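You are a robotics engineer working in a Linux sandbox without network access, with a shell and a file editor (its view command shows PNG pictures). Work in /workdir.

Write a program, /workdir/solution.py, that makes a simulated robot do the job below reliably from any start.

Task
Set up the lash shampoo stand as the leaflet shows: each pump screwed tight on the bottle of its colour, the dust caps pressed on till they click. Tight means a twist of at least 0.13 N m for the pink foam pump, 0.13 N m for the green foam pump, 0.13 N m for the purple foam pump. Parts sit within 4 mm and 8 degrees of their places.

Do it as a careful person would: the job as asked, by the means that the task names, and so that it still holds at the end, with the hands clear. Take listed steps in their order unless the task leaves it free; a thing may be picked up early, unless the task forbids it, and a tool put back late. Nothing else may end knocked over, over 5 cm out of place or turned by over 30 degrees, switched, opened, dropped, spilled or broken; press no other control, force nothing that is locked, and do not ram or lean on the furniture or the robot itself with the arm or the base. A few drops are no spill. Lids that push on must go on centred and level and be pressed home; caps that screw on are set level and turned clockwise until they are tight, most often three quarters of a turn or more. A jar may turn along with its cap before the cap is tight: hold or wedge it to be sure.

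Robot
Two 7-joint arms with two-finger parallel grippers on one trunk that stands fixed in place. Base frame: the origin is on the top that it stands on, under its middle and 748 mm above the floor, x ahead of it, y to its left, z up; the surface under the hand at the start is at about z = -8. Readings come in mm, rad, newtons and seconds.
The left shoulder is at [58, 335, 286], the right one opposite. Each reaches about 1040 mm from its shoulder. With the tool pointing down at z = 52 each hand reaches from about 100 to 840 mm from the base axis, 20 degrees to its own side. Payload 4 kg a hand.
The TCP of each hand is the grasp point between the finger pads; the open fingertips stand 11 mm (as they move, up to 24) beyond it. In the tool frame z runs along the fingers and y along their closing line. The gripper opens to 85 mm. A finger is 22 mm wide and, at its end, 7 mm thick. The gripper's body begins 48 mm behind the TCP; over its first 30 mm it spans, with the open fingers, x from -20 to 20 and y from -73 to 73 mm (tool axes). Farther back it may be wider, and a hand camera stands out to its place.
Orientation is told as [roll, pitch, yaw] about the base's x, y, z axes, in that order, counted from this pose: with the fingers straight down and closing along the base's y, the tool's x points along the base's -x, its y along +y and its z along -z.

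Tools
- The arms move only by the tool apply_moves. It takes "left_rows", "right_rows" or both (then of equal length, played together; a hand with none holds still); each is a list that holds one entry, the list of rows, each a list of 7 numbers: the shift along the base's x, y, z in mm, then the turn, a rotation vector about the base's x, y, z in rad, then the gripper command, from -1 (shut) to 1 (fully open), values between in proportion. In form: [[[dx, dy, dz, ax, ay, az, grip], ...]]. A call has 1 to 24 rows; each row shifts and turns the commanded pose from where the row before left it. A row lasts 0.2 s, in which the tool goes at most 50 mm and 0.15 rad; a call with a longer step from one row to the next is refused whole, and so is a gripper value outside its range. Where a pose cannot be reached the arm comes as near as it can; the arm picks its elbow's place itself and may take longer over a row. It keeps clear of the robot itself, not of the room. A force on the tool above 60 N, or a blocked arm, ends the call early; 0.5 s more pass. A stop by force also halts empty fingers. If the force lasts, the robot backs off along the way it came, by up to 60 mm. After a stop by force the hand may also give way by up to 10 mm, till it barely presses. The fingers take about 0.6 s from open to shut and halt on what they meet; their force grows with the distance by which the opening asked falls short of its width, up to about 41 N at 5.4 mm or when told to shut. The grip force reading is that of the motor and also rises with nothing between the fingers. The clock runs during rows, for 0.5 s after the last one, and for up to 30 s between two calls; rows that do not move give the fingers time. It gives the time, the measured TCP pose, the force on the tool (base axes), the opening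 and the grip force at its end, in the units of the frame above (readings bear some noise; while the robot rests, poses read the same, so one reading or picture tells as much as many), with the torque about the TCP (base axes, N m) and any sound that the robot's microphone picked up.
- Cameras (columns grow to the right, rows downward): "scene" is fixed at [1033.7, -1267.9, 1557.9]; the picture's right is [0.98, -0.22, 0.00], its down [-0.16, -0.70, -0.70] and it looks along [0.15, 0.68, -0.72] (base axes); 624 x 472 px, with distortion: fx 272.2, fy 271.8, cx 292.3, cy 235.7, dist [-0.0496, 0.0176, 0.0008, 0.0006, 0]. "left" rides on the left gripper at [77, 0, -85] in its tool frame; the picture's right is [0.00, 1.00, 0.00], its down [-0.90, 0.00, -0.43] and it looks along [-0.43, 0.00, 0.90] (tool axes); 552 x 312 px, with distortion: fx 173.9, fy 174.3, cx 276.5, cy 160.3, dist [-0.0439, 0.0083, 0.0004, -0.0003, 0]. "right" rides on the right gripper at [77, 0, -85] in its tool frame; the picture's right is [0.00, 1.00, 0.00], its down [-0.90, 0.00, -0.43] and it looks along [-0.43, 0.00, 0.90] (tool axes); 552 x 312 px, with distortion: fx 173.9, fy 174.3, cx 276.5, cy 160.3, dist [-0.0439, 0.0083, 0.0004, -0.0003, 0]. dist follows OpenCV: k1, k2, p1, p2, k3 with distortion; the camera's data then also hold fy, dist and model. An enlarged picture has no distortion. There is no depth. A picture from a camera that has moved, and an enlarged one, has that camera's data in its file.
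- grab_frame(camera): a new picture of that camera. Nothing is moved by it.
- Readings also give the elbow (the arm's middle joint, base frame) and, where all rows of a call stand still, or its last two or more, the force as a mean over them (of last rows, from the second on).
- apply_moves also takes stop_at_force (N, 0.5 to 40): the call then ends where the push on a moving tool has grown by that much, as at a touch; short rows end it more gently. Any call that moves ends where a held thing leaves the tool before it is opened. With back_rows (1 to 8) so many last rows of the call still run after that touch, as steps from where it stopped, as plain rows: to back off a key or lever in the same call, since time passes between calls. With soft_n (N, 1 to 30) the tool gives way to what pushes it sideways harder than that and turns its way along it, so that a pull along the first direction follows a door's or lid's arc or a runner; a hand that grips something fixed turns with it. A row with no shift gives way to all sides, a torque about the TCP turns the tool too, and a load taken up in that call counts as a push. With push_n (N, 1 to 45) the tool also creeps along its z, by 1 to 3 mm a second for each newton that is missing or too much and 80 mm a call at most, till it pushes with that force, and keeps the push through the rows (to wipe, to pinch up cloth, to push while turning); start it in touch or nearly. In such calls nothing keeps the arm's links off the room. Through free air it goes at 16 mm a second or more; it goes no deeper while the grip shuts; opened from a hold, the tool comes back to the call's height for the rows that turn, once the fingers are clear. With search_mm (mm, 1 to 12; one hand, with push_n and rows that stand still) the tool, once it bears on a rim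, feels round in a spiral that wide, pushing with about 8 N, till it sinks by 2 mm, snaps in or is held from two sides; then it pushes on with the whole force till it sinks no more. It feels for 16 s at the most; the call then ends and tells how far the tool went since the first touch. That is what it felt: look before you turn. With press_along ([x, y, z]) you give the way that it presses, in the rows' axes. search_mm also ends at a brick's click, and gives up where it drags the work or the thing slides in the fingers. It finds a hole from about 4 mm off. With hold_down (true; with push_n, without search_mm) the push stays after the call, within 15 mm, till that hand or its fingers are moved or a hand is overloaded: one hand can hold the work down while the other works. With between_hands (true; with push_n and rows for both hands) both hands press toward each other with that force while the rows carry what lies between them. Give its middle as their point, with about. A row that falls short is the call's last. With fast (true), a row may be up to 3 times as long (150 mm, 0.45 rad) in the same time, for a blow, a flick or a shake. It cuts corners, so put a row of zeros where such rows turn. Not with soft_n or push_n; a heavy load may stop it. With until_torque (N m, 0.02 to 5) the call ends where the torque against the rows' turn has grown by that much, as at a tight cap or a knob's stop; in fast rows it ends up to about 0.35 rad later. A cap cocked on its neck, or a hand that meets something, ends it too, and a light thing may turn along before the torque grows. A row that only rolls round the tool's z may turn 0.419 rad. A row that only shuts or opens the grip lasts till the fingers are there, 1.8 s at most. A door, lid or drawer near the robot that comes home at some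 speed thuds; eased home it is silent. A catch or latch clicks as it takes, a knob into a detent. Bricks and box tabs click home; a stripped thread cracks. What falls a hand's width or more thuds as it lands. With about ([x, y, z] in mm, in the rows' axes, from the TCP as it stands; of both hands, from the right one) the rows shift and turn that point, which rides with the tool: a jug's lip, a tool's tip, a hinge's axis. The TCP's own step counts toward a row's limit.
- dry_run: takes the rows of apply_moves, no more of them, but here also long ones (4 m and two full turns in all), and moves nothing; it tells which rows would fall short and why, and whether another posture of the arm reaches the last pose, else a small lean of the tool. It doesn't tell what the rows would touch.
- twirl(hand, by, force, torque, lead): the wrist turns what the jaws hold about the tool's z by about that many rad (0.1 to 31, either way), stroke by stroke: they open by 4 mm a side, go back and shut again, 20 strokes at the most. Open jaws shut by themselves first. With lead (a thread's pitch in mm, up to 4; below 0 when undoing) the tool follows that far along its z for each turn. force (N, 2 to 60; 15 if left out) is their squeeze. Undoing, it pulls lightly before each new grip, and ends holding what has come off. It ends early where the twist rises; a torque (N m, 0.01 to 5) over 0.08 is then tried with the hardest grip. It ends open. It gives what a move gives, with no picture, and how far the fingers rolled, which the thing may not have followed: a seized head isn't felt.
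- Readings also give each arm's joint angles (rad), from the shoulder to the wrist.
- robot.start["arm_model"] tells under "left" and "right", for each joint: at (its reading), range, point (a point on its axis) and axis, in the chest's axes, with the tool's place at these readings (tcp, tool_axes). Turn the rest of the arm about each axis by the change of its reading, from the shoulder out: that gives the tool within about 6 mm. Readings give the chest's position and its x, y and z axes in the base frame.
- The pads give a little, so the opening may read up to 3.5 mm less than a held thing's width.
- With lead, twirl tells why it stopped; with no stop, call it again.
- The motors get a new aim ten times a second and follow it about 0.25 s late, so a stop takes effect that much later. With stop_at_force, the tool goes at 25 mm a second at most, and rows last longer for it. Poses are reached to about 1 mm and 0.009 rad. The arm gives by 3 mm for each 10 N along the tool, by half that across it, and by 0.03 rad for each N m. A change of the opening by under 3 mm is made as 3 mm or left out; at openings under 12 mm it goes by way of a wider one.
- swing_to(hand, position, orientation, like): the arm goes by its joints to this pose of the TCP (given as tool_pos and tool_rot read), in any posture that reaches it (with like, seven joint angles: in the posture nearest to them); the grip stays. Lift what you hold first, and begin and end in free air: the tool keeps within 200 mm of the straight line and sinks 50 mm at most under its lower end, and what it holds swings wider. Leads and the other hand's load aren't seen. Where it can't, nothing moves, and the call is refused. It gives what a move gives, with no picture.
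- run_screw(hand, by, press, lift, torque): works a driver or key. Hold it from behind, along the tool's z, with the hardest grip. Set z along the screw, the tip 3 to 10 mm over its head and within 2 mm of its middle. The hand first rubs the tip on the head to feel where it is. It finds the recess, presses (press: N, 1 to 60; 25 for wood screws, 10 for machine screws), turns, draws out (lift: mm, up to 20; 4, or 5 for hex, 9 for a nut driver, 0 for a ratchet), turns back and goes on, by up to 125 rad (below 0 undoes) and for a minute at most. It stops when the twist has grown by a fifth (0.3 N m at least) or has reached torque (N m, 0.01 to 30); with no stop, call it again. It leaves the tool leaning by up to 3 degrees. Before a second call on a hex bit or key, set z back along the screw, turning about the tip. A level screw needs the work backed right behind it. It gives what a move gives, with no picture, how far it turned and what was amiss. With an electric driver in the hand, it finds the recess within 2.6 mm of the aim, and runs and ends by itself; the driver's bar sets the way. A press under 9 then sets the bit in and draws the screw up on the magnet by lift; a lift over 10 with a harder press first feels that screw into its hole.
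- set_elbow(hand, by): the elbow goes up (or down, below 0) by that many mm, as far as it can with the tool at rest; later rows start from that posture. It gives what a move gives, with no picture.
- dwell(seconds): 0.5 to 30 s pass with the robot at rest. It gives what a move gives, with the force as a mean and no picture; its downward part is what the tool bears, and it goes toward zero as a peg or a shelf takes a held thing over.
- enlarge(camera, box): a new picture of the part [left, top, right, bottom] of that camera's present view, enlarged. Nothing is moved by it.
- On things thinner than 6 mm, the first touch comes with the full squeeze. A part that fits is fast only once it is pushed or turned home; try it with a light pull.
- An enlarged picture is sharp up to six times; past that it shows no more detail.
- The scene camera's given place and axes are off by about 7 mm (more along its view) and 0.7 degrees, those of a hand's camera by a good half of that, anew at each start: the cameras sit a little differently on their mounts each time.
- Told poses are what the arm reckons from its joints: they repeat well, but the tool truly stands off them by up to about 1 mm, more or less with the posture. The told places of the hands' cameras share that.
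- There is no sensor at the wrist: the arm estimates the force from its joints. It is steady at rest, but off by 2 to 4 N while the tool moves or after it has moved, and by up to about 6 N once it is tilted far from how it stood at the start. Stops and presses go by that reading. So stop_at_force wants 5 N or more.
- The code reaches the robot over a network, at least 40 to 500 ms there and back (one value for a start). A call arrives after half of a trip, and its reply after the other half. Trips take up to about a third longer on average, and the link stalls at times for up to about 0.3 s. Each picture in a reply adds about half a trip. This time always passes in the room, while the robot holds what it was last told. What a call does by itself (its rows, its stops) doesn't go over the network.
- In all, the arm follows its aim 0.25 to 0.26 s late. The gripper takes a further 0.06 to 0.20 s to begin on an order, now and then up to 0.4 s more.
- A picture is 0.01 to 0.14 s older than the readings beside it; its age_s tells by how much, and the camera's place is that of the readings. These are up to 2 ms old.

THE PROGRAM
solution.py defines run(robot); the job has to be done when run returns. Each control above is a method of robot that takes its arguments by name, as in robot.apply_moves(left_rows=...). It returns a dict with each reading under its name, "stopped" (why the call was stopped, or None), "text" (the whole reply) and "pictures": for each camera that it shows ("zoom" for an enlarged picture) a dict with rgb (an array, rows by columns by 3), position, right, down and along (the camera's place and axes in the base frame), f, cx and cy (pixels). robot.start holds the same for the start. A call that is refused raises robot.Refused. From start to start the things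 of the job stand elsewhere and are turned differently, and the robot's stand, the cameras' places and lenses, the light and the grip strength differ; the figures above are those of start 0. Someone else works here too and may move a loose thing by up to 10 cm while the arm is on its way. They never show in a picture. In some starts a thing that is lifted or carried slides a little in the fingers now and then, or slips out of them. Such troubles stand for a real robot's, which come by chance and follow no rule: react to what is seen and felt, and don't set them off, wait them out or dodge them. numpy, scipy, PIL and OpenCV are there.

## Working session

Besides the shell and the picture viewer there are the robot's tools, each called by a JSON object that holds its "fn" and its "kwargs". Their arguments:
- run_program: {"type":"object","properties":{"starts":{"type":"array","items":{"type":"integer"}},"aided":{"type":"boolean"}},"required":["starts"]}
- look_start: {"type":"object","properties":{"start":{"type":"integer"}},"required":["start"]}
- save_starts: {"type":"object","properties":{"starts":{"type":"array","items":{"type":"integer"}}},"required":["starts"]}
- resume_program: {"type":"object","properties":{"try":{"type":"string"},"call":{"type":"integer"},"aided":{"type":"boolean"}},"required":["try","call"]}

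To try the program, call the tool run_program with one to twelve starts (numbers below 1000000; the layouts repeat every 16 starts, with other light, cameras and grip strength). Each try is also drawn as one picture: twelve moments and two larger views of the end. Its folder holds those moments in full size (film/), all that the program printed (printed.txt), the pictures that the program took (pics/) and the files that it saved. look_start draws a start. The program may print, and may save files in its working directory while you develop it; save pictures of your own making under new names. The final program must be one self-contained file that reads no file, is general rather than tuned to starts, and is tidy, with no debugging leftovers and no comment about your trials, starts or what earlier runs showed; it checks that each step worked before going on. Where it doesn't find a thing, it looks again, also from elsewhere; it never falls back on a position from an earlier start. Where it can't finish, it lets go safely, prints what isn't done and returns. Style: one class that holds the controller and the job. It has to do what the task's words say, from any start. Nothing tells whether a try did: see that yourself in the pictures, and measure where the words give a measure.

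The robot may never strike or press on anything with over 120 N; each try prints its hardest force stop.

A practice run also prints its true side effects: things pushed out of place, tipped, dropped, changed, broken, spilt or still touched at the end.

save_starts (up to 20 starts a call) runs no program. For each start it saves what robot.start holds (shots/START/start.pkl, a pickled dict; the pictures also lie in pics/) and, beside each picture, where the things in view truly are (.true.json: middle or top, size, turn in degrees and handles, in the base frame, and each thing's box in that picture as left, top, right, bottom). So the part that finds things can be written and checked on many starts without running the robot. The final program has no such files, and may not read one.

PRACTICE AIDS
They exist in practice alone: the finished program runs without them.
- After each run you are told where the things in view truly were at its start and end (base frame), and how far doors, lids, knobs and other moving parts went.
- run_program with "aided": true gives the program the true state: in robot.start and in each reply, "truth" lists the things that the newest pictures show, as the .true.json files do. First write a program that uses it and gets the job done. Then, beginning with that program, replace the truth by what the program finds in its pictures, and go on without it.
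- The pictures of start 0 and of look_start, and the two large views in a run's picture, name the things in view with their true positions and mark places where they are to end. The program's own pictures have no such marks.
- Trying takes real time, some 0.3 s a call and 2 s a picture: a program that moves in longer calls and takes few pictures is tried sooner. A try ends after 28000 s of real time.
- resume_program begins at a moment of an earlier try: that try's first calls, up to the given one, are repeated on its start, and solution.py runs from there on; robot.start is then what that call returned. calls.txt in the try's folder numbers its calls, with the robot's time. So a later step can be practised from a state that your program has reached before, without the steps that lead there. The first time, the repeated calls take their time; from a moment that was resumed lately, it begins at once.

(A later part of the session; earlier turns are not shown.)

```bash
cd /workdir; cat src/60_job.py; cat src/45_locate.py
```

```text
    # ------------------------------------------------------------------ making parts fast

    @staticmethod
    def poses_over(part, station):
        """Upright tool poses at a station of a seated part, in steps of ten degrees clockwise."""
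        return make_pose(part.foot + UP * station, yaw_matrix(-np.radians(np.arange(0, 360, 10))) @ TOOL_DOWN)

    def teams(self, pump, bottle):
        """Ways to turn a pump, the best first: a hand, its arc, and a grasp of the other hand on the bottle, if any."""
        turns, found = self.poses_over(pump, COLLAR_TOP + fingertip(SHOULDER_WIDTH) - THREAD_TRAVEL), []

        def add(hand, costs, grasp, extra):
            for count in (4, 6, 9, 13, 19, 25):
                arcs = np.add.outer(np.arange(len(turns)), np.arange(count)) % len(turns)
                arc = arcs[costs[arcs].mean(1).argmin()]
                found.append(Record(hand=hand, arc=turns[arc], grasp=grasp, cost=extra + costs[arc].mean() + 12 / count))

        for hand in HANDS:
            costs = self.rate(hand, turns, [UP * 55], SHOULDER_WIDTH + 14, [pump, bottle])
            covers = self.cover(self.posture(hand, shifted(turns[:, None], np.outer((0, 25, 55), UP))), SHOULDER_WIDTH + 14)
            add(hand, costs, None, 20 - 4 * pump.failures)
            for grip in self.grips("bottle", BRACING_HOLDS, range(46, 89, 6), True, 9.0, [OTHER[hand]]):
                poses = self.part_pose(bottle) @ self.grip_poses(grip, np.radians(np.arange(0, 360, 7.5)))
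                for pose, cost in zip(poses, self.rate_picks(grip, poses, [bottle]) + self.staleness(bottle, poses)):
                    if np.isfinite(cost):
                        gaps = apart(covers, self.cover(self.posture(grip.hand, pose), grip.width)).min(1)
                        add(hand, costs + np.where(gaps > 2, 3 * np.exp(-gaps / 15), np.inf), Record(grip=grip, pose=pose), cost)
        return sorted((team for team in found if np.isfinite(team.cost)), key=lambda team: team.cost)

    def team_up(self, pump):
        """Has one hand hold a pump's bottle, if that can be done, and brings the other one over the pump."""
        bottle = next(part for part in self.parts if (part.kind, part.colour) == ("bottle", pump.colour))
        for team in distinct(self.teams(pump, bottle), lambda team: team.grasp.pose if team.grasp else team.arc[0], 8):
            if team.grasp is None:
                self.park(OTHER[team.hand])
            elif self.reach_for(team.grasp):
                self.close_on(bottle, team.grasp, self.confirm(pump, team.grasp.grip.hand))
            else:
                continue
            self.parked.discard(team.hand)
            team.arc = shifted(team.arc, (pump.foot - team.arc[0, :3, 3]) * (1, 1, 0))
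            if self.go(team.hand, shifted(team.arc[0], UP * 55), [*team.arc[::3], team.arc[-1]]):
                return team
            break
        raise Trouble(f"no hand gets over the {self.name(pump)}")

    def roll(self, hand, angle, pace, **options):
        """Turns an upright hand clockwise by an angle."""
        count = max(int(np.ceil(abs(angle) / pace)), 1)
        return self.play(hand, [(0, 0, 0, 0, 0, -angle / count)] * count, **options)

    def felt_twist(self, hand, **options):
        """The mean reading of the twist against a hand over a few small clockwise steps."""
        return np.mean([self.roll(hand, 0.05, 0.05, **options)[hand + "_moment"][2] for _ in range(7)][2:])

    def grip_shoulder(self, hand, pose):
        """Shuts the fingers on a pump's shoulder, just over its collar."""
        for tries in range(5):
            self.settle(hand, pose)
            width = self.set_jaws(hand, SHOULDER_WIDTH - 7)
            if -1 - tries / 2 < width - SHOULDER_WIDTH < 2:
                return
            self.set_jaws(hand, SHOULDER_WIDTH + 14)
            pose = shifted(pose, UP * (1.5 if width > SHOULDER_WIDTH else -2.0))
        raise Trouble("the fingers did not find the pump's shoulder")

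    def tighten(self, team):
        """Turns a pump stroke by stroke till it resists; returns the twist that it then bears."""
        hand, start, stroke = team.hand, shifted(team.arc[0], UP * (THREAD_TRAVEL + 1)), np.radians(10) * (len(team.arc) - 1)
        push, enough = (SCREW_PUSH, 2 * TIGHT_TWIST) if team.grasp else (JAM_PUSH, 1.2 * TIGHT_TWIST)
        self.opening[hand] = SHOULDER_WIDTH + 14
        self.move(hand, shifted(start, UP * 32))
        self.lower(hand, start, 8.0)
        turns, twist, stalled = 0.0, 0.0, False
        while twist < enough and turns < 2 * THREAD_TURNS + stalled:
            idle = self.felt_twist(hand) if stalled else None
            self.grip_shoulder(hand, start)
            self.play(hand, np.zeros((3, 6)), push_n=push)
            if stalled:
                twist, stalled = self.felt_twist(hand, push_n=push) - idle, False
            else:
                stalled = bool(self.roll(hand, stroke, 0.2, push_n=push, until_torque=0.35)["stopped"]) or turns > THREAD_TURNS
            start[2, 3] = min(start[2, 3], self.pose(hand)[2, 3])
            back = (pose_steps(np.array([self.pose(hand), start]))[0, 5] + 0.5) % (2 * np.pi) - 0.5
            turns += max(back, 0.3) / (2 * np.pi)
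            self.play(hand, np.zeros((3, 6)), push_n=2)
            self.set_jaws(hand, SHOULDER_WIDTH + 14)
            if twist < enough:
                self.roll(hand, -back, 0.4)
        return twist

    def screw(self, pump):
        """Screws a pump on, and checks its twist and how deep it sits."""
        twist = self.tighten(self.team_up(pump))
        self.back_off()
        if twist < TIGHT_TWIST:
            raise Trouble(f"the {self.name(pump)} did not come tight")
        seat = np.r_[pump.seat[:2], SEAT_HEIGHT["pump"] - THREAD_TRAVEL]
        self.note_seated(pump, seat + UP)
        self.locate(pump)
        if not self.is_on(pump, seat, 3.0):
            raise Trouble(f"the {self.name(pump)} is tight but not all the way down")

    def press_home(self, cap):
        """Presses on a cap with the fingertips till it clicks or sits at the height of one that has."""
        poses = self.poses_over(cap, SHAPES["cap"][-1][1] + fingertip(14.0))
        options = [Record(hand=hand, pose=pose, cost=cost + (hand in self.parked)) for hand in HANDS for pose, cost in
                   zip(poses, self.rate(hand, poses, [UP * 50], 25.0, [cap]) + 0.3 * self.effort(hand, poses)) if np.isfinite(cost)]
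        for option in distinct(sorted(options, key=lambda option: option.cost), lambda option: option.pose, 8):
            hand, home = option.hand, option.pose
            if self.travel(hand, shifted(home, UP * 50), [home], 85.0):
                break
        else:
            raise Trouble("no hand gets over the cap")
        if self.check_stand(hand) > 8:
            raise Trouble("the stand has moved")
        home = shifted(home, (cap.foot - home[:3, 3]) * (1, 1, 0))
        clicks, self.opening[hand] = self.clicks, 14.0
        self.settle(hand, shifted(home, UP * 14))
        if self.lower(hand, shifted(home, -UP * 9)) and self.pose(hand)[2, 3] < home[2, 3] + 9:
            self.play(hand, np.zeros((8, 6)), push_n=CAP_PUSH)
            cap.fast = self.clicks > clicks or abs(self.pose(hand)[2, 3] - home[2, 3]) < 1.5
            self.play(hand, np.zeros((4, 6)), push_n=2)
        self.move(hand, shifted(home, UP * 50))
        if not cap.fast:
            raise Trouble("the cap did not click")

    # ------------------------------------------------------------------ the job

    def install(self, part):
        clicks = self.clicks
        self.bring(part)
        if part.kind == "pump":
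            self.screw(part)
        elif part.kind == "cap" and self.clicks == clicks:
            self.press_home(part)
        part.fast, self.dead_ends = True, {hand: [] for hand in HANDS}

    def difficulty(self, part):
        if self.holder(part):
            return -100.0
        grasps = self.grasps(part, self.seat_for(part)) if part.foot is not None else []
        return (grasps[0].cost if grasps else 12.0) + 5 * max(part.failures - 2, 0) - 20 * (part.foot is None)

    def attempt(self, step, *arguments):
        """Runs a step and tells whether it worked; if not, the hands are drawn clear."""
        try:
            step(*arguments)
            return True
        except (Trouble, self.robot.Refused) as trouble:
            print(f"Setback: {trouble}.")
            self.back_off()
            return False

    def install_all(self):
        """Installs the parts kind by kind, the easiest of each first; tells whether all are done."""
        for kind in ("bottle", "pump", "cap", "brush"):
            while pending := [part for part in self.parts if part.kind == kind and not part.fast]:
                part = min(pending, key=self.difficulty) if len(pending) > 1 else pending[0]
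                part.failures += not self.attempt(self.install, part)
                if part.failures >= ATTEMPTS:
                    return False
        return True

    def review(self):
        """Looks the finished stand over; a cap or brush that is not seen in its place is still to do."""
        views = self.close_views(self.fixed["stand"][:3, 3] + 70 * UP, 240, 115, 3)
        for part in self.parts:
            if not part.colour:
                part.fast = self.recognise(part, self.part_pose(part), views, 2.0) > SEEN and self.is_on(part, part.seat)

    def clear_hand(self, hand):
        """Sets down what a hand still holds, right under it if no better place can be reached, and parks it."""
        if self.held[hand]:
            self.attempt(self.set_down, hand, self.seat_for(self.held[hand].part))
        if self.held[hand]:
            self.lower(hand, shifted(self.pose(hand), UP * (self.table - self.pose(hand)[2, 3])))
            self.let_go(hand)
        self.park(hand)

    def run(self):
        if any(self.attempt(self.get_bearings) for _ in range(3)) and self.install_all():
            self.attempt(self.review)
            self.install_all()
        for hand in sorted(HANDS, key=lambda hand: self.held[hand] is None):
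            any(self.attempt(self.clear_hand, hand) for _ in range(2))
        undone = [self.name(part) for part in self.parts if not part.fast]
        print(f"Not done: {', '.join(undone)}." if undone else "The stand is set up.")


def run(robot):
    LashStandJob(robot).run()
    # ------------------------------------------------------------------ keeping track of things

    def survey_table(self):
        surveys = [self.survey(hand) for hand in sorted(HANDS, key=lambda hand: hand in self.parked)]
        return [first + second for first, second in zip(*surveys)]

    def close_views(self, target, distance, radius, count, sights=None):
        """Pictures of a place from several sides, by the hand that is better placed for it."""
        views = []
        for hand in sorted(HANDS, key=lambda hand: norm(target - self.shoulder(hand)) + 170 * (hand in self.parked)):
            if len(views) < count:
                views += self.look_around(hand, target, distance, radius, count - len(views), sights)
        return views

    def get_bearings(self):
        """Surveys the table, calibrates the cameras on the stand, and finds all that stands there."""
        for hand in HANDS:
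            self.move(hand, shifted(self.pose(hand), UP * max(SAFE_HEIGHT - self.pose(hand)[2, 3], 0)))
        pairs, close = self.survey_table()
        wide = [view for pair in pairs for view in pair]
        self.fixed, self.field = {}, None
        pose, score = max((self.find_stand(wide, table) for table in (-10.0, 0.0)), key=lambda result: result[1])
        if score < HINT:
            raise Trouble("the stand is nowhere to be seen")
        self.fixed["stand"] = pose
        above = self.best_views(close, pose[:3, 3], 16)
        self.calibrate(above)
        points = self.obstacle_points(pairs)
        self.find_leaflet(points, wide)
        self.map_obstacles(points)
        around = [view for hand in HANDS[::-1] for view in self.look_around(hand, self.fixed["stand"][:3, 3], 245, 95, 5, by_turning=True)]
        self.calibrate(around + above)
        self.read_dots(around + above)
        points = self.obstacle_points(pairs)
        self.field = None
        self.find_leaflet(points, wide)
        self.find_trays(close)
        doubtful = self.find_parts(close)
        self.map_obstacles(points)
        for part in doubtful:
            with contextlib.suppress(Trouble):
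                self.locate(part, everywhere=False)

    def read_dots(self, views):
        """Gives each colour the hue of its dot on the stand, and the pocket behind that dot."""
        tints = []
        for dot in transform(self.fixed["stand"], [(x, y, 0) for x, y in DOTS]):
            seen = [tint(sample(cv2.blur(view.rgb, (3, 3)), self.project(view, dot[None, None]))) for view in self.best_views(views, dot, 12)]
            tints.append(np.median(np.real(seen)) + 1j * np.median(np.imag(seen)))
        order = max(itertools.permutations(COLOURS), key=lambda order: np.cos(np.angle(tints) - [HUES[colour] for colour in order]).sum())
        self.pockets = dict(zip(order, POCKETS))
        self.hues = {colour: np.clip(hue - 0.05, HUES[colour] - 0.25, HUES[colour] + 0.25) for colour, hue in zip(order, np.angle(tints))}

    def find_parts(self, views):
        """Finds the loose parts in the survey's pictures; returns those that need a closer look."""
        doubtful = []
        for _, alike in itertools.groupby(self.parts, self.name):
            found = None
            for part in alike:
                tray = self.fixed.get("pump tray" if part.kind in ("pump", "cap") else "bottle tray", self.fixed["stand"])
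                part.foot, part.seen_at = None, tray[:3, 3]
                found = found or self.search(part, views, RESTS[part.kind][:3 if part.kind == "pump" else 1], part.seen_at)
                free = (result for result in found if self.gaps(self.middle(part.kind, result[0]), list(self.fixed)) > 0)
                pose, score = next(free, (None, 0.0))
                if score > HINT:
                    self.note(part, pose)
                if score < SEEN + 0.03:
                    doubtful.append(part)
        return doubtful

    def note(self, part, pose):
        part.foot, part.axis, part.seen_at = pose[:3, 3], pose[:3, 2], self.middle(part.kind, pose)

    def recognise(self, part, pose, views, size=4.0):
        """How well the pictures show a part at about a pose; if well enough, notes just where."""
        pose, score = self.fit(part.kind, pose, views, self.looseness(pose, size, may_lean=True), [part])
        if abs(pose[2, 2]) > 0.96:
            upright = make_pose(np.zeros(3), axis_frame(UP * np.sign(pose[2, 2])))
            upright = shifted(upright, self.middle(part.kind, pose) - self.middle(part.kind, upright))
            upright, upright_score = self.fit(part.kind, upright, views, self.looseness(upright, 2.0), [part], (0.6, 0.2))
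            if upright_score > 0.85 * score:
                pose, score = upright, upright_score
        score *= self.credit(part, pose, views)
        if score > SEEN:
            self.note(part, pose)
        return score

    def inspect(self, part, pose):
        """Looks closely whether a part is at about a pose, and whether the loose ones round it still are at theirs."""
        middle = self.middle(part.kind, pose)
        views = self.close_views(middle, 215, 85, 2, transform(pose, part_spheres(part.kind)[:, :3]) + 12 * UP)
        score = self.recognise(part, pose, views)
        if score < (SEEN if part.kind == "cap" else SURE):
            for found, found_score in self.search(part, views, RESTS[part.kind], middle, 70)[:1]:
                score = max(score, self.recognise(part, found, views, 2.0)) if found_score > score else score
        for other in self.parts:
            if score > SEEN and other is not part and other.foot is not None and other.seat is None:
                other_pose = self.part_pose(other)
                in_view = [len(self.visible_edges(view, other.kind, other_pose, [other])) > 55 for view in views]
                if all(in_view) and self.recognise(other, other_pose, views, 2.0) <= SEEN:
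                    other.in_doubt = True
        return score > SEEN

    def scan(self, point):
        """Wide pictures of the table round a point, from sides that leave little of it hidden."""
        point = np.r_[point[:2], self.table + 30]
        floor = np.vstack([ring(*point, radius)[::4, :3] for radius in range(15, 130, 25)])
        return self.close_views(point, 310, 170, 4, floor[self.gaps(floor, self.parts) > 3])

    def locate(self, part, everywhere=True):
        """Finds a part: where it was last seen, else round there, else anywhere on the table or under the rack."""
        part.in_doubt = False
        if part.foot is not None and self.inspect(part, self.part_pose(part)):
            return
        part.foot, part.seat = None, None
        scans = [lambda: self.scan(part.seen_at), lambda: self.survey_table()[1],
                 lambda: self.scan(self.middle("rack", self.fixed.get("rack", self.fixed["stand"])))]
        for scan in scans if everywhere else scans[:1]:
            views = scan()
            found = self.search(part, views, RESTS[part.kind], part.seen_at)
            found += [self.weigh(part, [self.seat_pose(seat)], views) for seat in self.free_seats(part)]
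            if max(score for _, score in found) < SURE:
                found += [(pose, 0.8 * score) for pose, score in self.search(part, views, ODD_RESTS[part.kind], part.seen_at)]
            if any(score > HINT / 2 and self.inspect(part, pose) for pose, score in sorted(found, key=lambda result: -result[1])[:4]):
                return
        raise Trouble(f"the {self.name(part)} is nowhere to be seen")

    def confirm(self, part, hand):
        """A last look at a part from just before the grasp; returns the level shift by which it was off."""
        pose = self.part_pose(part)
        view = self.look(hand, part.seen_at, 0.55 * SHAPES[part.kind][-1][1] + 15)
        across, up, along = axis_frame(unit(part.seen_at - view.told[:3, 3])).T
        freedom = np.array([[*(1.5 * across), 0, 0, 0], [*(1.5 * up), 0, 0, 0], [0, 0, 0, *(0.02 * along)]])
        found, score = self.fit(part.kind, pose, [view], freedom[:2 + (abs(part.axis[2]) < 0.9999)], [part])
        if score > 0.8 * SEEN and norm(found[:3, 3] - part.foot) < 7:
            self.note(part, found)
        elif len(self.visible_edges(view, part.kind, pose, [part])) > 40:
            unchanged = part.missed_at is not None and norm(part.missed_at - part.foot) < 4
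            part.missed_at = part.foot
            if not unchanged:
                raise Trouble(f"the {self.name(part)} is no longer where it was")
        return (part.seen_at - self.middle(part.kind, pose)) * (1, 1, 0)

    def check_stand(self, hand):
        """Looks at the stand from where a hand is; returns by how far it is seen to have moved."""
        before = self.fixed["stand"]
        pose, score = self.fit("stand", before, [self.look(hand, before[:3, 3], 115)], level_freedom(1.5, 0, 0.012))
        self.stand_in_doubt = score < SEEN
        return 0.0 if self.stand_in_doubt else self.note_stand(pose)

    def seek_stand(self, hand):
        """Looks for the stand from several sides if it was not recognised at the last look."""
        if self.stand_in_doubt:
            views = self.look_around(hand, self.fixed["stand"][:3, 3], 300, 170, 3)
            pose, score = self.fit("stand", self.fixed["stand"], views, level_freedom(4, 0, 0.03))
            if score < SEEN:
                pose, score = max((pose, score), self.find_stand(views, self.table), key=lambda result: result[1])
            if score < HINT:
                raise Trouble("the stand is no longer to be seen")
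            self.stand_in_doubt = False
            self.note_stand(pose)

    def note_stand(self, pose):
        """Notes where the stand now is, with all that sits on it; returns by how far it has moved."""
        before = self.fixed["stand"]
        self.fixed["stand"] = shifted(pose, UP * (before[2, 3] - pose[2, 3]))
        for part in self.parts:
            if part.seat is not None:
                self.note_seated(part, part.seat)
        corners = [(-POCKETS[0][0], 0, 0), (POCKETS[0][0], 0, 0)]
        return norm(transform(self.fixed["stand"], corners) - transform(before, corners)).max()

    def seat_pose(self, seat):
        return make_pose(transform(self.fixed["stand"], [seat])[0], np.eye(3))

    def free_seats(self, part):
        """The seats on the stand that take a part of this kind and that no other one is known to have."""
        taken = [tuple(other.seat[:2]) for other in self.parts if other is not part and other.kind == part.kind and other.seat is not None]
        return [np.array([*place, SEAT_HEIGHT[part.kind]]) for place in (BRUSH_HOLES if part.kind == "brush" else POCKETS)
                if place not in taken]

    def seat_for(self, part):
        """Where on the stand a part belongs: caps and brushes take the free seat that they are at, else the first."""
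        seats = [seat for seat in self.free_seats(part) if not part.colour or tuple(seat[:2]) == self.pockets[part.colour]]
        return max(seats, key=lambda seat: part.foot is not None and norm(self.seat_pose(seat)[:3, 3] - part.foot) < 25)

    def note_seated(self, part, seat):
        part.seat = seat
        self.note(part, self.seat_pose(seat))
```

```bash
cd /workdir; cat src/30_camera.py src/35_fit.py src/40_find.py
```

```text
    # ------------------------------------------------------------------ cameras

    def camera_pose(self, view):
        return view.told @ self.camera_error[view.hand]

    def project(self, view, points):
        """Pixels (column, row) of points in a picture; far outside it for points behind the camera."""
        pose = self.camera_pose(view)
        local = (points - pose[:3, 3]) @ pose[:3, :3]
        return local[..., :2] * view.f / np.maximum(local[..., 2:], 1e-3) + view.centre

    def rays(self, view, pixels):
        local = np.concatenate([(pixels - view.centre) / view.f, np.ones(pixels.shape[:-1] + (1,))], -1)
        return unit(local @ self.camera_pose(view)[:3, :3].T)

    def picture(self, hand, box):
        """An undistorted picture of a part of the hand camera's view."""
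        shot = self.call("enlarge", camera=hand, box=[int(round(v)) for v in box])["pictures"]["zoom"]
        told = make_pose(shot["position"], np.column_stack([shot["right"], shot["down"], shot["along"]]))
        return self.prepare(Record(hand=hand, rgb=np.asarray(shot["rgb"]), f=shot["f"], told=told, tool=self.pose(hand),
                                   centre=np.array([shot["cx"], shot["cy"]]), opening=self.state[hand + "_opening"]))

    def prepare(self, view):
        """Adds to a picture its edges and their noise, and where the fingers are in it."""
        view.edges = np.rint(edge_map(view.rgb)).astype(np.int16)
        view.noise = max(float(np.percentile(norm(view.edges[::3, ::3]), 35)), 0.002 * CONTRAST_UNIT)
        spheres = hand_spheres(view.opening)
        spheres = spheres[spheres[:, 2] > -80]
        view.fingers, view.load = placed(view.tool, spheres), placed(view.tool, self.load(view.hand))
        view.clear = np.pad(np.ones(np.subtract(view.rgb.shape[:2], 8), np.uint8), 4)
        for sphere, pixel in zip(view.fingers, self.project(view, view.fingers[:, :3])):
            radius = view.f * (1.2 * sphere[3] + 3) / ((sphere[:3] - view.told[:3, 3]) @ view.told[:3, 2])
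            cv2.circle(view.clear, [int(v) for v in pixel], int(radius), 0, -1)
        return view

    def look(self, hand, target, radius):
        """A picture that is enlarged on a ball around a point."""
        lens = self.lenses[hand]
        size = np.array(PICTURE_SIZE, float)
        local = transform(np.linalg.inv(self.pose(hand) @ CAMERA_MOUNT), [target])[0]
        middle = local[:2] / max(local[2], 20) * lens["f"] + (lens["cx"], lens["cy"])
        half = size / 2 * np.clip(2 * radius * lens["f"] / max(local[2], 20) / size[1], 1 / 6, 1)
        middle = np.clip(middle, half, size - half)
        return self.picture(hand, [*(middle - half), *(middle + half)])

    def vantages(self, hand, target, distance, sights):
        """Tool poses from which the camera sees a point clear of the fingers, their costs, and which sights they miss."""
        yaws = yaw_matrix(np.radians(np.arange(0, 360, 20.0)))
        leans = np.vstack([np.zeros(3)] + [lean * heading(np.radians(np.arange(0, 360, 45.0))) for lean in (0.3, 0.6)])
        axes = (turn_matrix(leans)[:, None] @ yaws @ TOOL_DOWN).reshape(-1, 3, 3)
        poses = np.concatenate([make_pose(target - axes @ (CAMERA_MOUNT[:3, 3] + far * SIGHT_LINE), axes)
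                                for far in (distance, distance + 70)])
        cost = self.rate(hand, poses, [], 85.0, [], self.load(hand), 18.0) + np.repeat([0.0, 1.5], len(axes))
        poses, cost = poses[np.isfinite(cost)], cost[np.isfinite(cost)]
        missed = [self.hidden(eye, sights, [part for part in self.parts if part.foot is not None and norm(part.seen_at - target) < 50])
                  for eye in (poses @ CAMERA_MOUNT)[:, :3, 3]]
        return poses, cost, np.reshape(missed, (len(poses), len(sights)))

    def look_around(self, hand, target, distance, radius, count, sights=None, by_turning=False):
        """Pictures of a place from several sides; 'by_turning' also turns the camera widely between them."""
        poses, cost, missed = self.vantages(hand, target, distance, np.array([target + 25 * UP]) if sights is None else sights)
        directions, wanted, views = poses[:, :3, :3] @ SIGHT_LINE, np.ones(missed.shape[1]), []
        for _ in range(count + 5):
            total = cost + 10 * missed @ wanted / max(wanted.sum(), 1e-9) + 0.5 * self.effort(hand, poses) + 3 * (1 + directions[:, 2])
            if len(views) == count or not np.isfinite(total).any():
                break
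            best = np.argmin(total)
            alike = np.arccos(np.clip(directions @ directions[best], -1, 1))
            turned = turn_between(poses, poses[best])
            if self.travel(hand, poses[best], opening=85.0):
                views.append(self.look(hand, target, radius))
                wanted *= np.where(missed[best], 1.0, 0.4)
                cost = cost + 6 * np.exp(-(alike / 0.4) ** 2) + (10 * np.exp(-(turned / 1.3) ** 2) if by_turning else 0)
            cost[turned < 0.5] = np.inf
        return views

    def survey(self, hand):
        """Pairs of wide pictures, and enlarged ones, from well above the hand's side of the table."""
        side, pairs, close = SIDES[hand], [], []
        for x, y, lean in SURVEY_STOPS[hand]:
            outward = np.array([x, y, 0]) - self.shoulder(hand)
            yaw = side * max(0.0, side * np.arctan2(outward[1], outward[0]) + 0.15)
            axes = yaw_matrix(yaw) @ turn_matrix([0, -lean, 0]) @ TOOL_DOWN
            stop, pair = make_pose([x, y, SAFE_HEIGHT], axes), []
            for shift, left in ((-22, 6), (22, 256)):
                if self.travel(hand, shifted(stop, shift * axes[:, 1]), opening=85.0):
                    pair.append(self.picture(hand, [0, 0, 552, 312]))
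                    close.append(self.picture(hand, [left, 15, left + 290, 180]))
            pairs += [pair] if len(pair) == 2 else []
        return pairs, close

    # ------------------------------------------------------------------ fitting shapes to pictures

    @staticmethod
    def middle(kind, pose):
        return transform(pose, [UP * 0.6 * SHAPES[kind][-1][1] if kind in SHAPES else fixed_edges(kind)[:, :3].mean(0)])[0]

    def screened(self, eye, points, skip=(), above=-np.inf):
        """Whether a fixed thing, of those that reach above a height, stands between the eye and each point."""
        way, blocked = unit(eye - points), np.zeros(points.shape[:-1], bool)
        for pose, half in self.boxes(skip):
            if pose[2, 3] + np.abs(pose[2, :3]) @ half > above:
                start, step = (points - pose[:3, 3]) @ pose[:3, :3], way @ pose[:3, :3] + 1e-9
                ends = (-half - start) / step, (half - start) / step
                blocked |= np.maximum(np.minimum(*ends).max(-1), 4) < np.minimum(np.maximum(*ends).min(-1), norm(eye - points))
        return blocked

    def hidden(self, eye, points, skip, spheres=()):
        """Whether a known thing, or one of the spheres, stands between the eye and each point."""
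        way = unit(eye - points)
        spheres = np.vstack([np.reshape(spheres, (-1, 4))] + [
            placed(self.part_pose(part), part_spheres(part.kind)) for part in self.parts
            if part.foot is not None and not any(part is other for other in skip)
            and norm(part.foot - points.mean(0)) < 330])
        along = way @ spheres[:, :3].T - (way * points).sum(1)[:, None]
        aside = cdist(points, spheres[:, :3], "sqeuclidean") - np.maximum(along, 0) ** 2
        return (aside < spheres[:, 3] ** 2).any(1) | self.screened(eye, points, skip)

    def visible_edges(self, view, kind, pose, skip):
        """Points and tangents, in the base frame, of the edges of a thing that should show in a picture."""
        eye = self.camera_pose(view)[:3, 3]
        edges = part_edges(kind, (eye - pose[:3, 3]) @ pose[:3, :3]) if kind in PROFILES else fixed_edges(kind)
        edges = np.hstack([transform(pose, edges[:, :3]), edges[:, 3:] @ pose[:3, :3].T])
        pixels = self.project(view, edges[:, :3])
        edges = edges[np.all((pixels > 4) & (pixels < np.array(view.rgb.shape[1::-1]) - 5), axis=1)]
        in_front = view.fingers if "load" in skip else np.vstack([view.fingers, view.load])
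        return edges[~self.hidden(eye, edges[:, :3], [kind, *skip], in_front)] if len(edges) else edges

    def probe(self, view, edges, offsets):
        """How clearly the picture shows each edge (0 to 1) when it is moved sideways by each offset."""
        points, tangents = edges[:, :3], edges[:, 3:]
        normals = unit(np.cross(points - self.camera_pose(view)[:3, 3], tangents))
        step = self.project(view, points + tangents) - self.project(view, points)
        angle = 2 * np.arctan2(step[:, 1:], step[:, :1])
        found = squared_edges(sample(view.edges, self.project(view, points[:, None] + offsets[:, None] * normals[:, None])))
        contrast = np.sqrt(np.maximum(found[..., 0] * np.cos(angle) + found[..., 1] * np.sin(angle), 0))
        pixel = norm(points[0] - self.camera_pose(view)[:3, 3]) / view.f
        peak = ndimage.maximum_filter1d(contrast, 2 * int(2 * pixel / (offsets[1] - offsets[0])) + 3, axis=1) + 1e-9
        return (contrast / peak) ** 4 * peak ** 2 / (peak ** 2 + (3 * view.noise) ** 2), normals

    def fit(self, kind, pose, views, freedom, skip=(), rounds=(1.0, 0.35, 0.15)):
        """Moves a thing till its edges lie on those in the pictures; returns its pose and how well they do.

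        The rows of 'freedom' are the shifts and turns by which it may be off."""
        middle, score, moved = self.middle(kind, pose), 0.0, np.zeros(len(freedom))
        for scale in rounds:
            seen = [(view, self.visible_edges(view, kind, pose, skip)) for view in views]
            seen = [(view, edges) for view, edges in seen if len(edges) > 5]
            if not seen:
                return pose, 0.0
            reach = max(2.5 * scale * (norm(freedom[:, :3]) + (40 if kind in SHAPES else 100) * norm(freedom[:, 3:])).max(), 4.0)
            offsets = np.linspace(-reach, reach, 81)
            table, normals = map(np.vstack, zip(*(self.probe(view, edges, offsets) for view, edges in seen)))
            table -= table.mean(1, keepdims=True)
            arms = np.vstack([edges[:, :3] for _, edges in seen]) - middle
            slopes = np.hstack([normals, np.cross(arms, normals)]) @ freedom.T * 40 / reach
            telling = np.sqrt(norm(slopes))
            mean, spread = np.zeros(len(freedom)), scale ** 2 * np.eye(len(freedom))
            for blur in (3.0, 2.0, 1.2, 0.7, 0.4, 0.2):
                trials = self.random.multivariate_normal(mean, spread, 60 * len(freedom))
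                columns = 40 + trials @ slopes.T
                spots = np.dstack([columns, np.broadcast_to(np.arange(len(table)), columns.shape)])
                scores = sample(ndimage.gaussian_filter1d(table, blur, axis=1), spots) @ telling / telling.sum()
                best = trials[np.argsort(0.004 * scores.max() * norm(moved + trials) ** 2 - scores)[:8 * len(freedom)]]
                mean, spread = best.mean(0), 0.8 * np.atleast_2d(np.cov(best.T)) + 0.2 * spread
            pose, score = twisted(pose, mean @ freedom, middle), scores.max() * len(table) / (len(table) + 30)
            moved += mean
        return pose, score

    def edge_rays(self, view, pose):
        """The stand's edges in its own frame, and the rays in the camera's frame along which a picture shows them."""
        edges, offsets = self.visible_edges(view, "stand", pose, ()), np.linspace(-2, 2, 41)
        table, normals = self.probe(view, edges, offsets)
        best = table.argmax(1)
        clear = (table.max(1) > 0.5) & (np.abs(offsets[best]) < 1.9)
        found = edges[:, :3] + offsets[best, None] * normals
        edges = np.hstack([edges[:, :3] - pose[:3, 3], edges[:, 3:]]).reshape(-1, 3) @ pose[:3, :3]
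        return edges.reshape(-1, 6)[clear], unit(transform(np.linalg.inv(self.camera_pose(view)), found))[clear]

    def calibrate(self, views):
        """Finds the stand's pose, and how each hand camera sits on its mount, from pictures of the stand."""
        for size in (5.0, 1.0):
            matches, guess = [], self.fixed["stand"]
            for view in views:
                pose, score = self.fit("stand", guess, [view], np.diag([size] * 3 + [size / 250] * 3))
                if score > 0.3:
                    matches.append((view, *self.edge_rays(view, pose)))

            def unpack(x):
                errors = {hand: twisted(np.eye(4), x[k:k + 6] * ((1,) * 3 + (0.003,) * 3), np.zeros(3))
                          for hand, k in zip(HANDS, (0, 6))}
                return errors, twisted(guess, np.r_[x[12:15], 0, 0, x[15] * 0.01], guess[:3, 3])

            def misses(x):
                errors, stand = unpack(x)
                result = [x[:12] * 0.15]
                for view, edges, rays in matches:
                    camera = np.linalg.inv(stand) @ view.told @ errors[view.hand]
                    across = unit(np.cross(rays @ camera[:3, :3].T, edges[:, 3:]))
                    result.append(((edges[:, :3] - camera[:3, 3]) * across).sum(1))
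                return np.concatenate(result)

            solution = least_squares(misses, np.zeros(16), loss="soft_l1", f_scale=0.5)
            self.camera_error, self.fixed["stand"] = unpack(solution.x)
        self.table = self.fixed["stand"][2, 3] - STAND_SIZE[2]

    # ------------------------------------------------------------------ finding things

    def overhead(self, views, z, colour=None):
        """A map of the edges, or of a colour, that the pictures agree on in the level plane at z."""
        grid = np.dstack([*np.meshgrid(MAP_X, MAP_Y), np.full((len(MAP_Y), len(MAP_X)), z)])
        total, weights = np.zeros(grid.shape[:2] + (1 if colour else 2,), np.float32), np.zeros(grid.shape[:2], np.float32)
        for view in views:
            rows, columns = np.nonzero(sample(view.clear, self.project(view, grid[::8, ::8])))
            if len(rows) == 0:
                continue
            window = tuple(slice(max(8 * k.min() - 8, 0), 8 * k.max() + 8) for k in (rows, columns))
            pixels = self.project(view, grid[window])
            in_sight = ~self.screened(view.told[:3, 3], grid[window][1::3, 1::3], above=z + 20)
            weight = sample(view.clear, pixels) * unit(view.told[:3, 3] - grid[window])[..., 2] ** 3
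            weight *= cv2.resize(in_sight.astype(np.float32), weight.shape[::-1])
            if colour:
                layers = colour_map(sample(cv2.blur(view.rgb, (3, 3)), pixels), self.hues[colour])[..., None]
            else:
                layers = squared_edges(edge_map(sample(view.rgb, pixels)))
                layers /= cv2.dilate(norm(layers), np.ones((5, 5)))[..., None] + (3 * view.noise) ** 2
                layers -= cv2.GaussianBlur(layers, (0, 0), 4)
            total[window] += weight[..., None] * layers
            weights[window] += weight
        return total / (weights[..., None] + 0.6)

    def sweep(self, views, edges, yaws, count, blur=0.5):
        """The level poses on the table at which the pictures show a set of level edges best."""
        reach = int(norm(edges[:, :2]).max() / MAP_CELL) + 2
        layers = cv2.split(cv2.GaussianBlur(self.overhead(views, self.table + edges[0, 2]), (0, 0), blur))
        best, best_yaw = np.zeros((2, *layers[0].shape), np.float32)
        for yaw in yaws:
            cells = np.rint(edges[:, :3] @ yaw_matrix(yaw).T / MAP_CELL).astype(int) + reach
            angle, score = 2 * (np.arctan2(edges[:, 4], edges[:, 3]) + yaw), 0
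            for layer, weights in zip(layers, (np.cos(angle), np.sin(angle))):
                kernel = np.zeros((2 * reach + 1,) * 2, np.float32)
                np.add.at(kernel, (cells[:, 1], cells[:, 0]), weights / len(edges))
                score += cv2.filter2D(layer, -1, kernel, borderType=cv2.BORDER_CONSTANT)
            best_yaw[score > best], best = yaw, np.maximum(best, score)
        return [make_pose([MAP_X[column], MAP_Y[row], self.table], yaw_matrix(best_yaw[row, column]))
                for row, column in peaks(best, 20, count)]

    def best_views(self, views, point, count):
        """The pictures that show a point largest, first those in which nothing stands before it."""
        seen = [view for view in views if sample(view.clear, self.project(view, point[None, None]))[0, 0] > 0.5]
        eyes = np.reshape([view.told[:3, 3] for view in seen], (-1, 3))
        coarseness = norm(eyes - point) / [view.f for view in seen]
        return [seen[k] for k in np.lexsort([coarseness, self.screened(eyes, point + 0 * eyes, above=point[2] + 20)])[:count]]

    def best_fit(self, kind, guesses, views, freedom, skip=()):
        """The best fit, as pose and score, that any of several guesses leads to."""
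        def fitted(guess, rounds):
            chosen = self.best_views(views, self.middle(kind, guess), 6 if kind in SHAPES else 12)
            return self.fit(kind, guess, chosen, freedom(guess) if callable(freedom) else freedom, skip, rounds)

        rough = sorted((fitted(guess, (1.0,)) for guess in guesses), key=lambda result: -result[1])
        return max((fitted(pose, (0.5, 0.2)) for pose, _ in rough[:3]), key=lambda result: result[1], default=(None, 0.0))

    def find_stand(self, views, table):
        """The stand's pose and its score, if the table's top is at about this height."""
        rise = UP * (table + STAND_SIZE[2] - self.table)
        guesses = self.sweep(views, fixed_edges("stand") + np.r_[rise, 0, 0, 0], np.radians(np.arange(0, 360, 5)), 2, 1.5)
        return self.best_fit("stand", [shifted(guess, rise) for guess in guesses], views, level_freedom(4, 4, 0.04))

    def find_trays(self, views):
        """Finds the two trays, and the rack and the brush sockets on them."""
        trays = []
        for place in self.sweep(views, rectangle(0, 0, TRAY_RIM, TRAY_SIZE), np.radians(np.arange(0, 180, 3)), 12, 1.2):
            if len(trays) < 2 and all(norm(place[:3, 3] - other[:3, 3]) > TRAY_SIZE[0] - 10 for other in trays):
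                trays.append(self.best_fit("tray", [place], views, level_freedom(3, 0, 0.025))[0])
        for kind, name in (("rack", "pump tray"), ("sockets", "bottle tray")):
            guesses = [tray @ make_pose(np.zeros(3), yaw_matrix(turn)) for tray in trays for turn in (0, np.pi)]
            if guesses:
                self.fixed[kind] = self.best_fit(kind, guesses, views, level_freedom(1.5, 0, 0.005))[0]
                trays.sort(key=lambda tray: norm(tray[:3, 3] - self.fixed[kind][:3, 3]))
                self.fixed[name] = trays.pop(0)

    def find_leaflet(self, points, views):
        """Finds the leaflet as the sloping plane that holds most points at most heights."""
        points = np.unique(np.rint((points - UP * self.table) / 6), axis=0) * 6
        layers = (points[:, 2] // 24).astype(int)

        def support(yaw):
            offsets = points @ heading(yaw + np.pi / 2) - points[:, 2] / np.tan(LEAFLET_SLOPE)
            counts = np.histogram2d(offsets, layers, (np.arange(-1300, 1301, 4), np.arange(15)))[0]
            totals = np.sqrt(ndimage.uniform_filter1d(counts, 4, axis=0).clip(0)).sum(1)
            return totals.max(), yaw, totals.argmax() * 4 - 1300, offsets

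        _, yaw, offset, offsets = max(map(support, np.radians(np.arange(0, 360, 1.5))), key=lambda found: found[0])
        along = points[np.abs(offsets - offset) < 10] @ heading(yaw)
        along = along[np.abs(along - np.median(along)) < 280]
        guess = make_pose(heading(yaw) * np.percentile(along, (1, 99)).mean() + heading(yaw + np.pi / 2) * offset
                          + UP * self.table, yaw_matrix(yaw))
        fits = [self.fit("leaflet", shifted(guess, aside * guess[:3, 0]), views, level_freedom(10, 0.5, 0.03))
                for aside in range(-90, 91, 30)]
        self.fixed["leaflet"] = max(fits, key=lambda result: result[1])[0]

    def spots(self, part, views, rest):
        """Points at which the pictures hint at a part that rests in a certain way, with a heading if they tell one."""
        station, height, rise = rest
        if part.colour:
            layer = self.overhead(views, self.table + height, part.colour)[..., 0]
            layer = cv2.GaussianBlur(layer, (0, 0), 3) - 1.6 * cv2.GaussianBlur(layer, (0, 0), 25) - 0.04
            return [(np.array([MAP_X[column], MAP_Y[row], self.table + height]), None) for row, column in peaks(layer, 25, 6)]
        if rise == 1:
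            edges = ring(0, 0, height, np.interp(station, *np.array(PROFILES[part.kind]).T[:2]))
            return [(pose[:3, 3] + UP * height, None) for pose in self.sweep(views, edges, [0.0], 30)]
        edges = part_edges(part.kind, np.array([400.0, 0.0, station]))[:, [2, 1, 0, 5, 4, 3]]
        edges = (edges - (station, 0, 0, 0, 0, 0)) * (np.sqrt(1 - rise ** 2), 1, 0, 1, 1, 0) + (0, 0, height, 0, 0, 0)
        return [(pose[:3, 3] + UP * height, np.arctan2(pose[1, 0], pose[0, 0]))
                for pose in self.sweep(views, edges, np.radians(np.arange(0, 360, 7.5)), 30)]

    @staticmethod
    def looseness(pose, size, may_lean=False):
        """The shifts and turns by which a part that rests on the table may be off."""
        if abs(pose[2, 2]) > 0.9999 and not may_lean:
            return level_freedom(size, 0.6 * size)
        return np.vstack([level_freedom(size, 0.6 * size), np.hstack([np.zeros((2, 3)), pose[:3, :2].T * 0.03 * size])])

    def fullness(self, part, pose, view):
        """How well a picture shows a part's edges in the direction in which it does so least."""
        edges = self.visible_edges(view, part.kind, pose, [part])
        if len(edges) <= 5:
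            return None
        table = self.probe(view, edges, np.linspace(-4, 4, 81))[0]
        ways = unit(self.project(view, edges[:, :3] + edges[:, 3:]) - self.project(view, edges[:, :3]))
        weights = (ways @ heading(np.radians(np.arange(0, 180, 30)))[:, :2].T) ** 4
        return ((table[:, 38:43].mean(1) - table.mean(1)) @ weights / (weights.sum(0) + 2)).min()

    def likeness(self, part, pose, views):
        """About one where the pictures show a part's colour, a lying brush's black handle or a cap's whole outline; else less."""
        def pixels(points):
            return [sample(cv2.blur(view.rgb, (3, 3)), self.project(view, transform(pose, points)[None]))[0] for view in views]

        if part.colour:
            collar = np.vstack([ring(0, 0, station, 12)[:, :3] for station in ((73, 82) if part.kind == "pump" else (19, 73, 86))])
            return min(0.3 + 4 * max((colour_map(rgb, self.hues[part.colour]).mean() for rgb in pixels(collar)), default=0), 1.0)
        if part.kind == "cap":
            shown = [fullness for view in views if (fullness := self.fullness(part, pose, view)) is not None]
            return np.clip(np.mean(shown or 0) / 0.11, 0.3, 1.25)
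        if pose[2, 2] < 0.9:
            shades = zip(pixels(np.outer(range(15, 55, 5), UP)), pixels(np.outer(range(62, 95, 4), UP)))
            return np.clip(max(((np.median(tip) + 10) / (np.median(handle) + 10) for handle, tip in shades), default=0) - 0.8, 0.3, 1.0)
        return 1.0

    def steadiness(self, part, pose):
        """One where known things bear a part on both sides of its middle and it doesn't reach into them; else less."""
        spheres = part_spheres(part.kind)
        gaps, from_fixed = (self.gaps(transform(pose, spheres[:, :3]), skip) - spheres[:, 3] for skip in ([part], self.parts))
        beside = (spheres[:, 2] - 0.6 * SHAPES[part.kind][-1][1]) * norm(pose[:2, 2])
        floating = max(gaps[beside < 12].min(), gaps[beside > -12].min())
        sunk = -from_fixed.min() if pose[2, 2] < 0.9 else 0
        return np.clip(1.4 - max(floating, sunk - 6) / 10, 0.5, 1.0)

    def credit(self, part, pose, views):
        """A factor for the score of a part's edges at a pose."""
        if not part.colour and self.is_other(part, self.middle(part.kind, pose)):
            return 0.0
        return self.likeness(part, pose, views) * self.steadiness(part, pose)

    def is_other(self, part, point):
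        """Whether a point lies within some other part, but for a pump's head under a cap."""
        pumps = [other for other in self.parts if part.kind == "cap" and other.kind == "pump" and other.fast
                 and point[2] > other.foot[2] + SHAPES["pump"][-1][0] + 4]
        return self.gaps(point, [part, "floor", *pumps, *self.fixed]) < 1

    def weigh(self, part, guesses, views):
        """The pose that guesses at one place lead to, and how well the pictures show a part there."""
        pose, score = self.best_fit(part.kind, guesses, views, lambda pose: self.looseness(pose, 4), [part])
        return pose, score * self.credit(part, pose, self.best_views(views, self.middle(part.kind, pose), 6))

    def search(self, part, views, rests, near, reach=1200):
        """Poses, with scores and the best first, at which the pictures may show a part; those far from a point count less."""
        found = []
        for rest in rests:
            station, height, rise = rest
            spots = [(point, yaw) for point, yaw in self.spots(part, views, rest) if norm((point - near)[:2]) < reach
                     and self.gaps(point - UP * 12 * (height < 40 and rise == 1), self.parts) > -3 and not self.is_other(part, point)]
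            for point, yaw in spots[:4 if part.colour else 12]:
                yaws = [0.0] if abs(rise) == 1 else np.radians(np.arange(0, 360, 24)) if yaw is None else (yaw, yaw + np.pi)
                axes = heading(np.array(yaws)) * np.sqrt(1 - rise ** 2) + UP * rise
                pose, score = self.weigh(part, [make_pose(point - station * axis, axis_frame(axis)) for axis in axes], views)
                score *= np.interp(norm(point - near), (200, 600), (1, 0.6))
                found.append((pose @ CAP_FLIP if part.kind == "cap" and pose[:3, 2] @ part.axis < -0.5 else pose, score))
                if part.colour and score > 2 * SEEN:
                    return found[-1:]
        return list(distinct(sorted(found, key=lambda result: -result[1]), lambda result: result[0], 8, 25))
```

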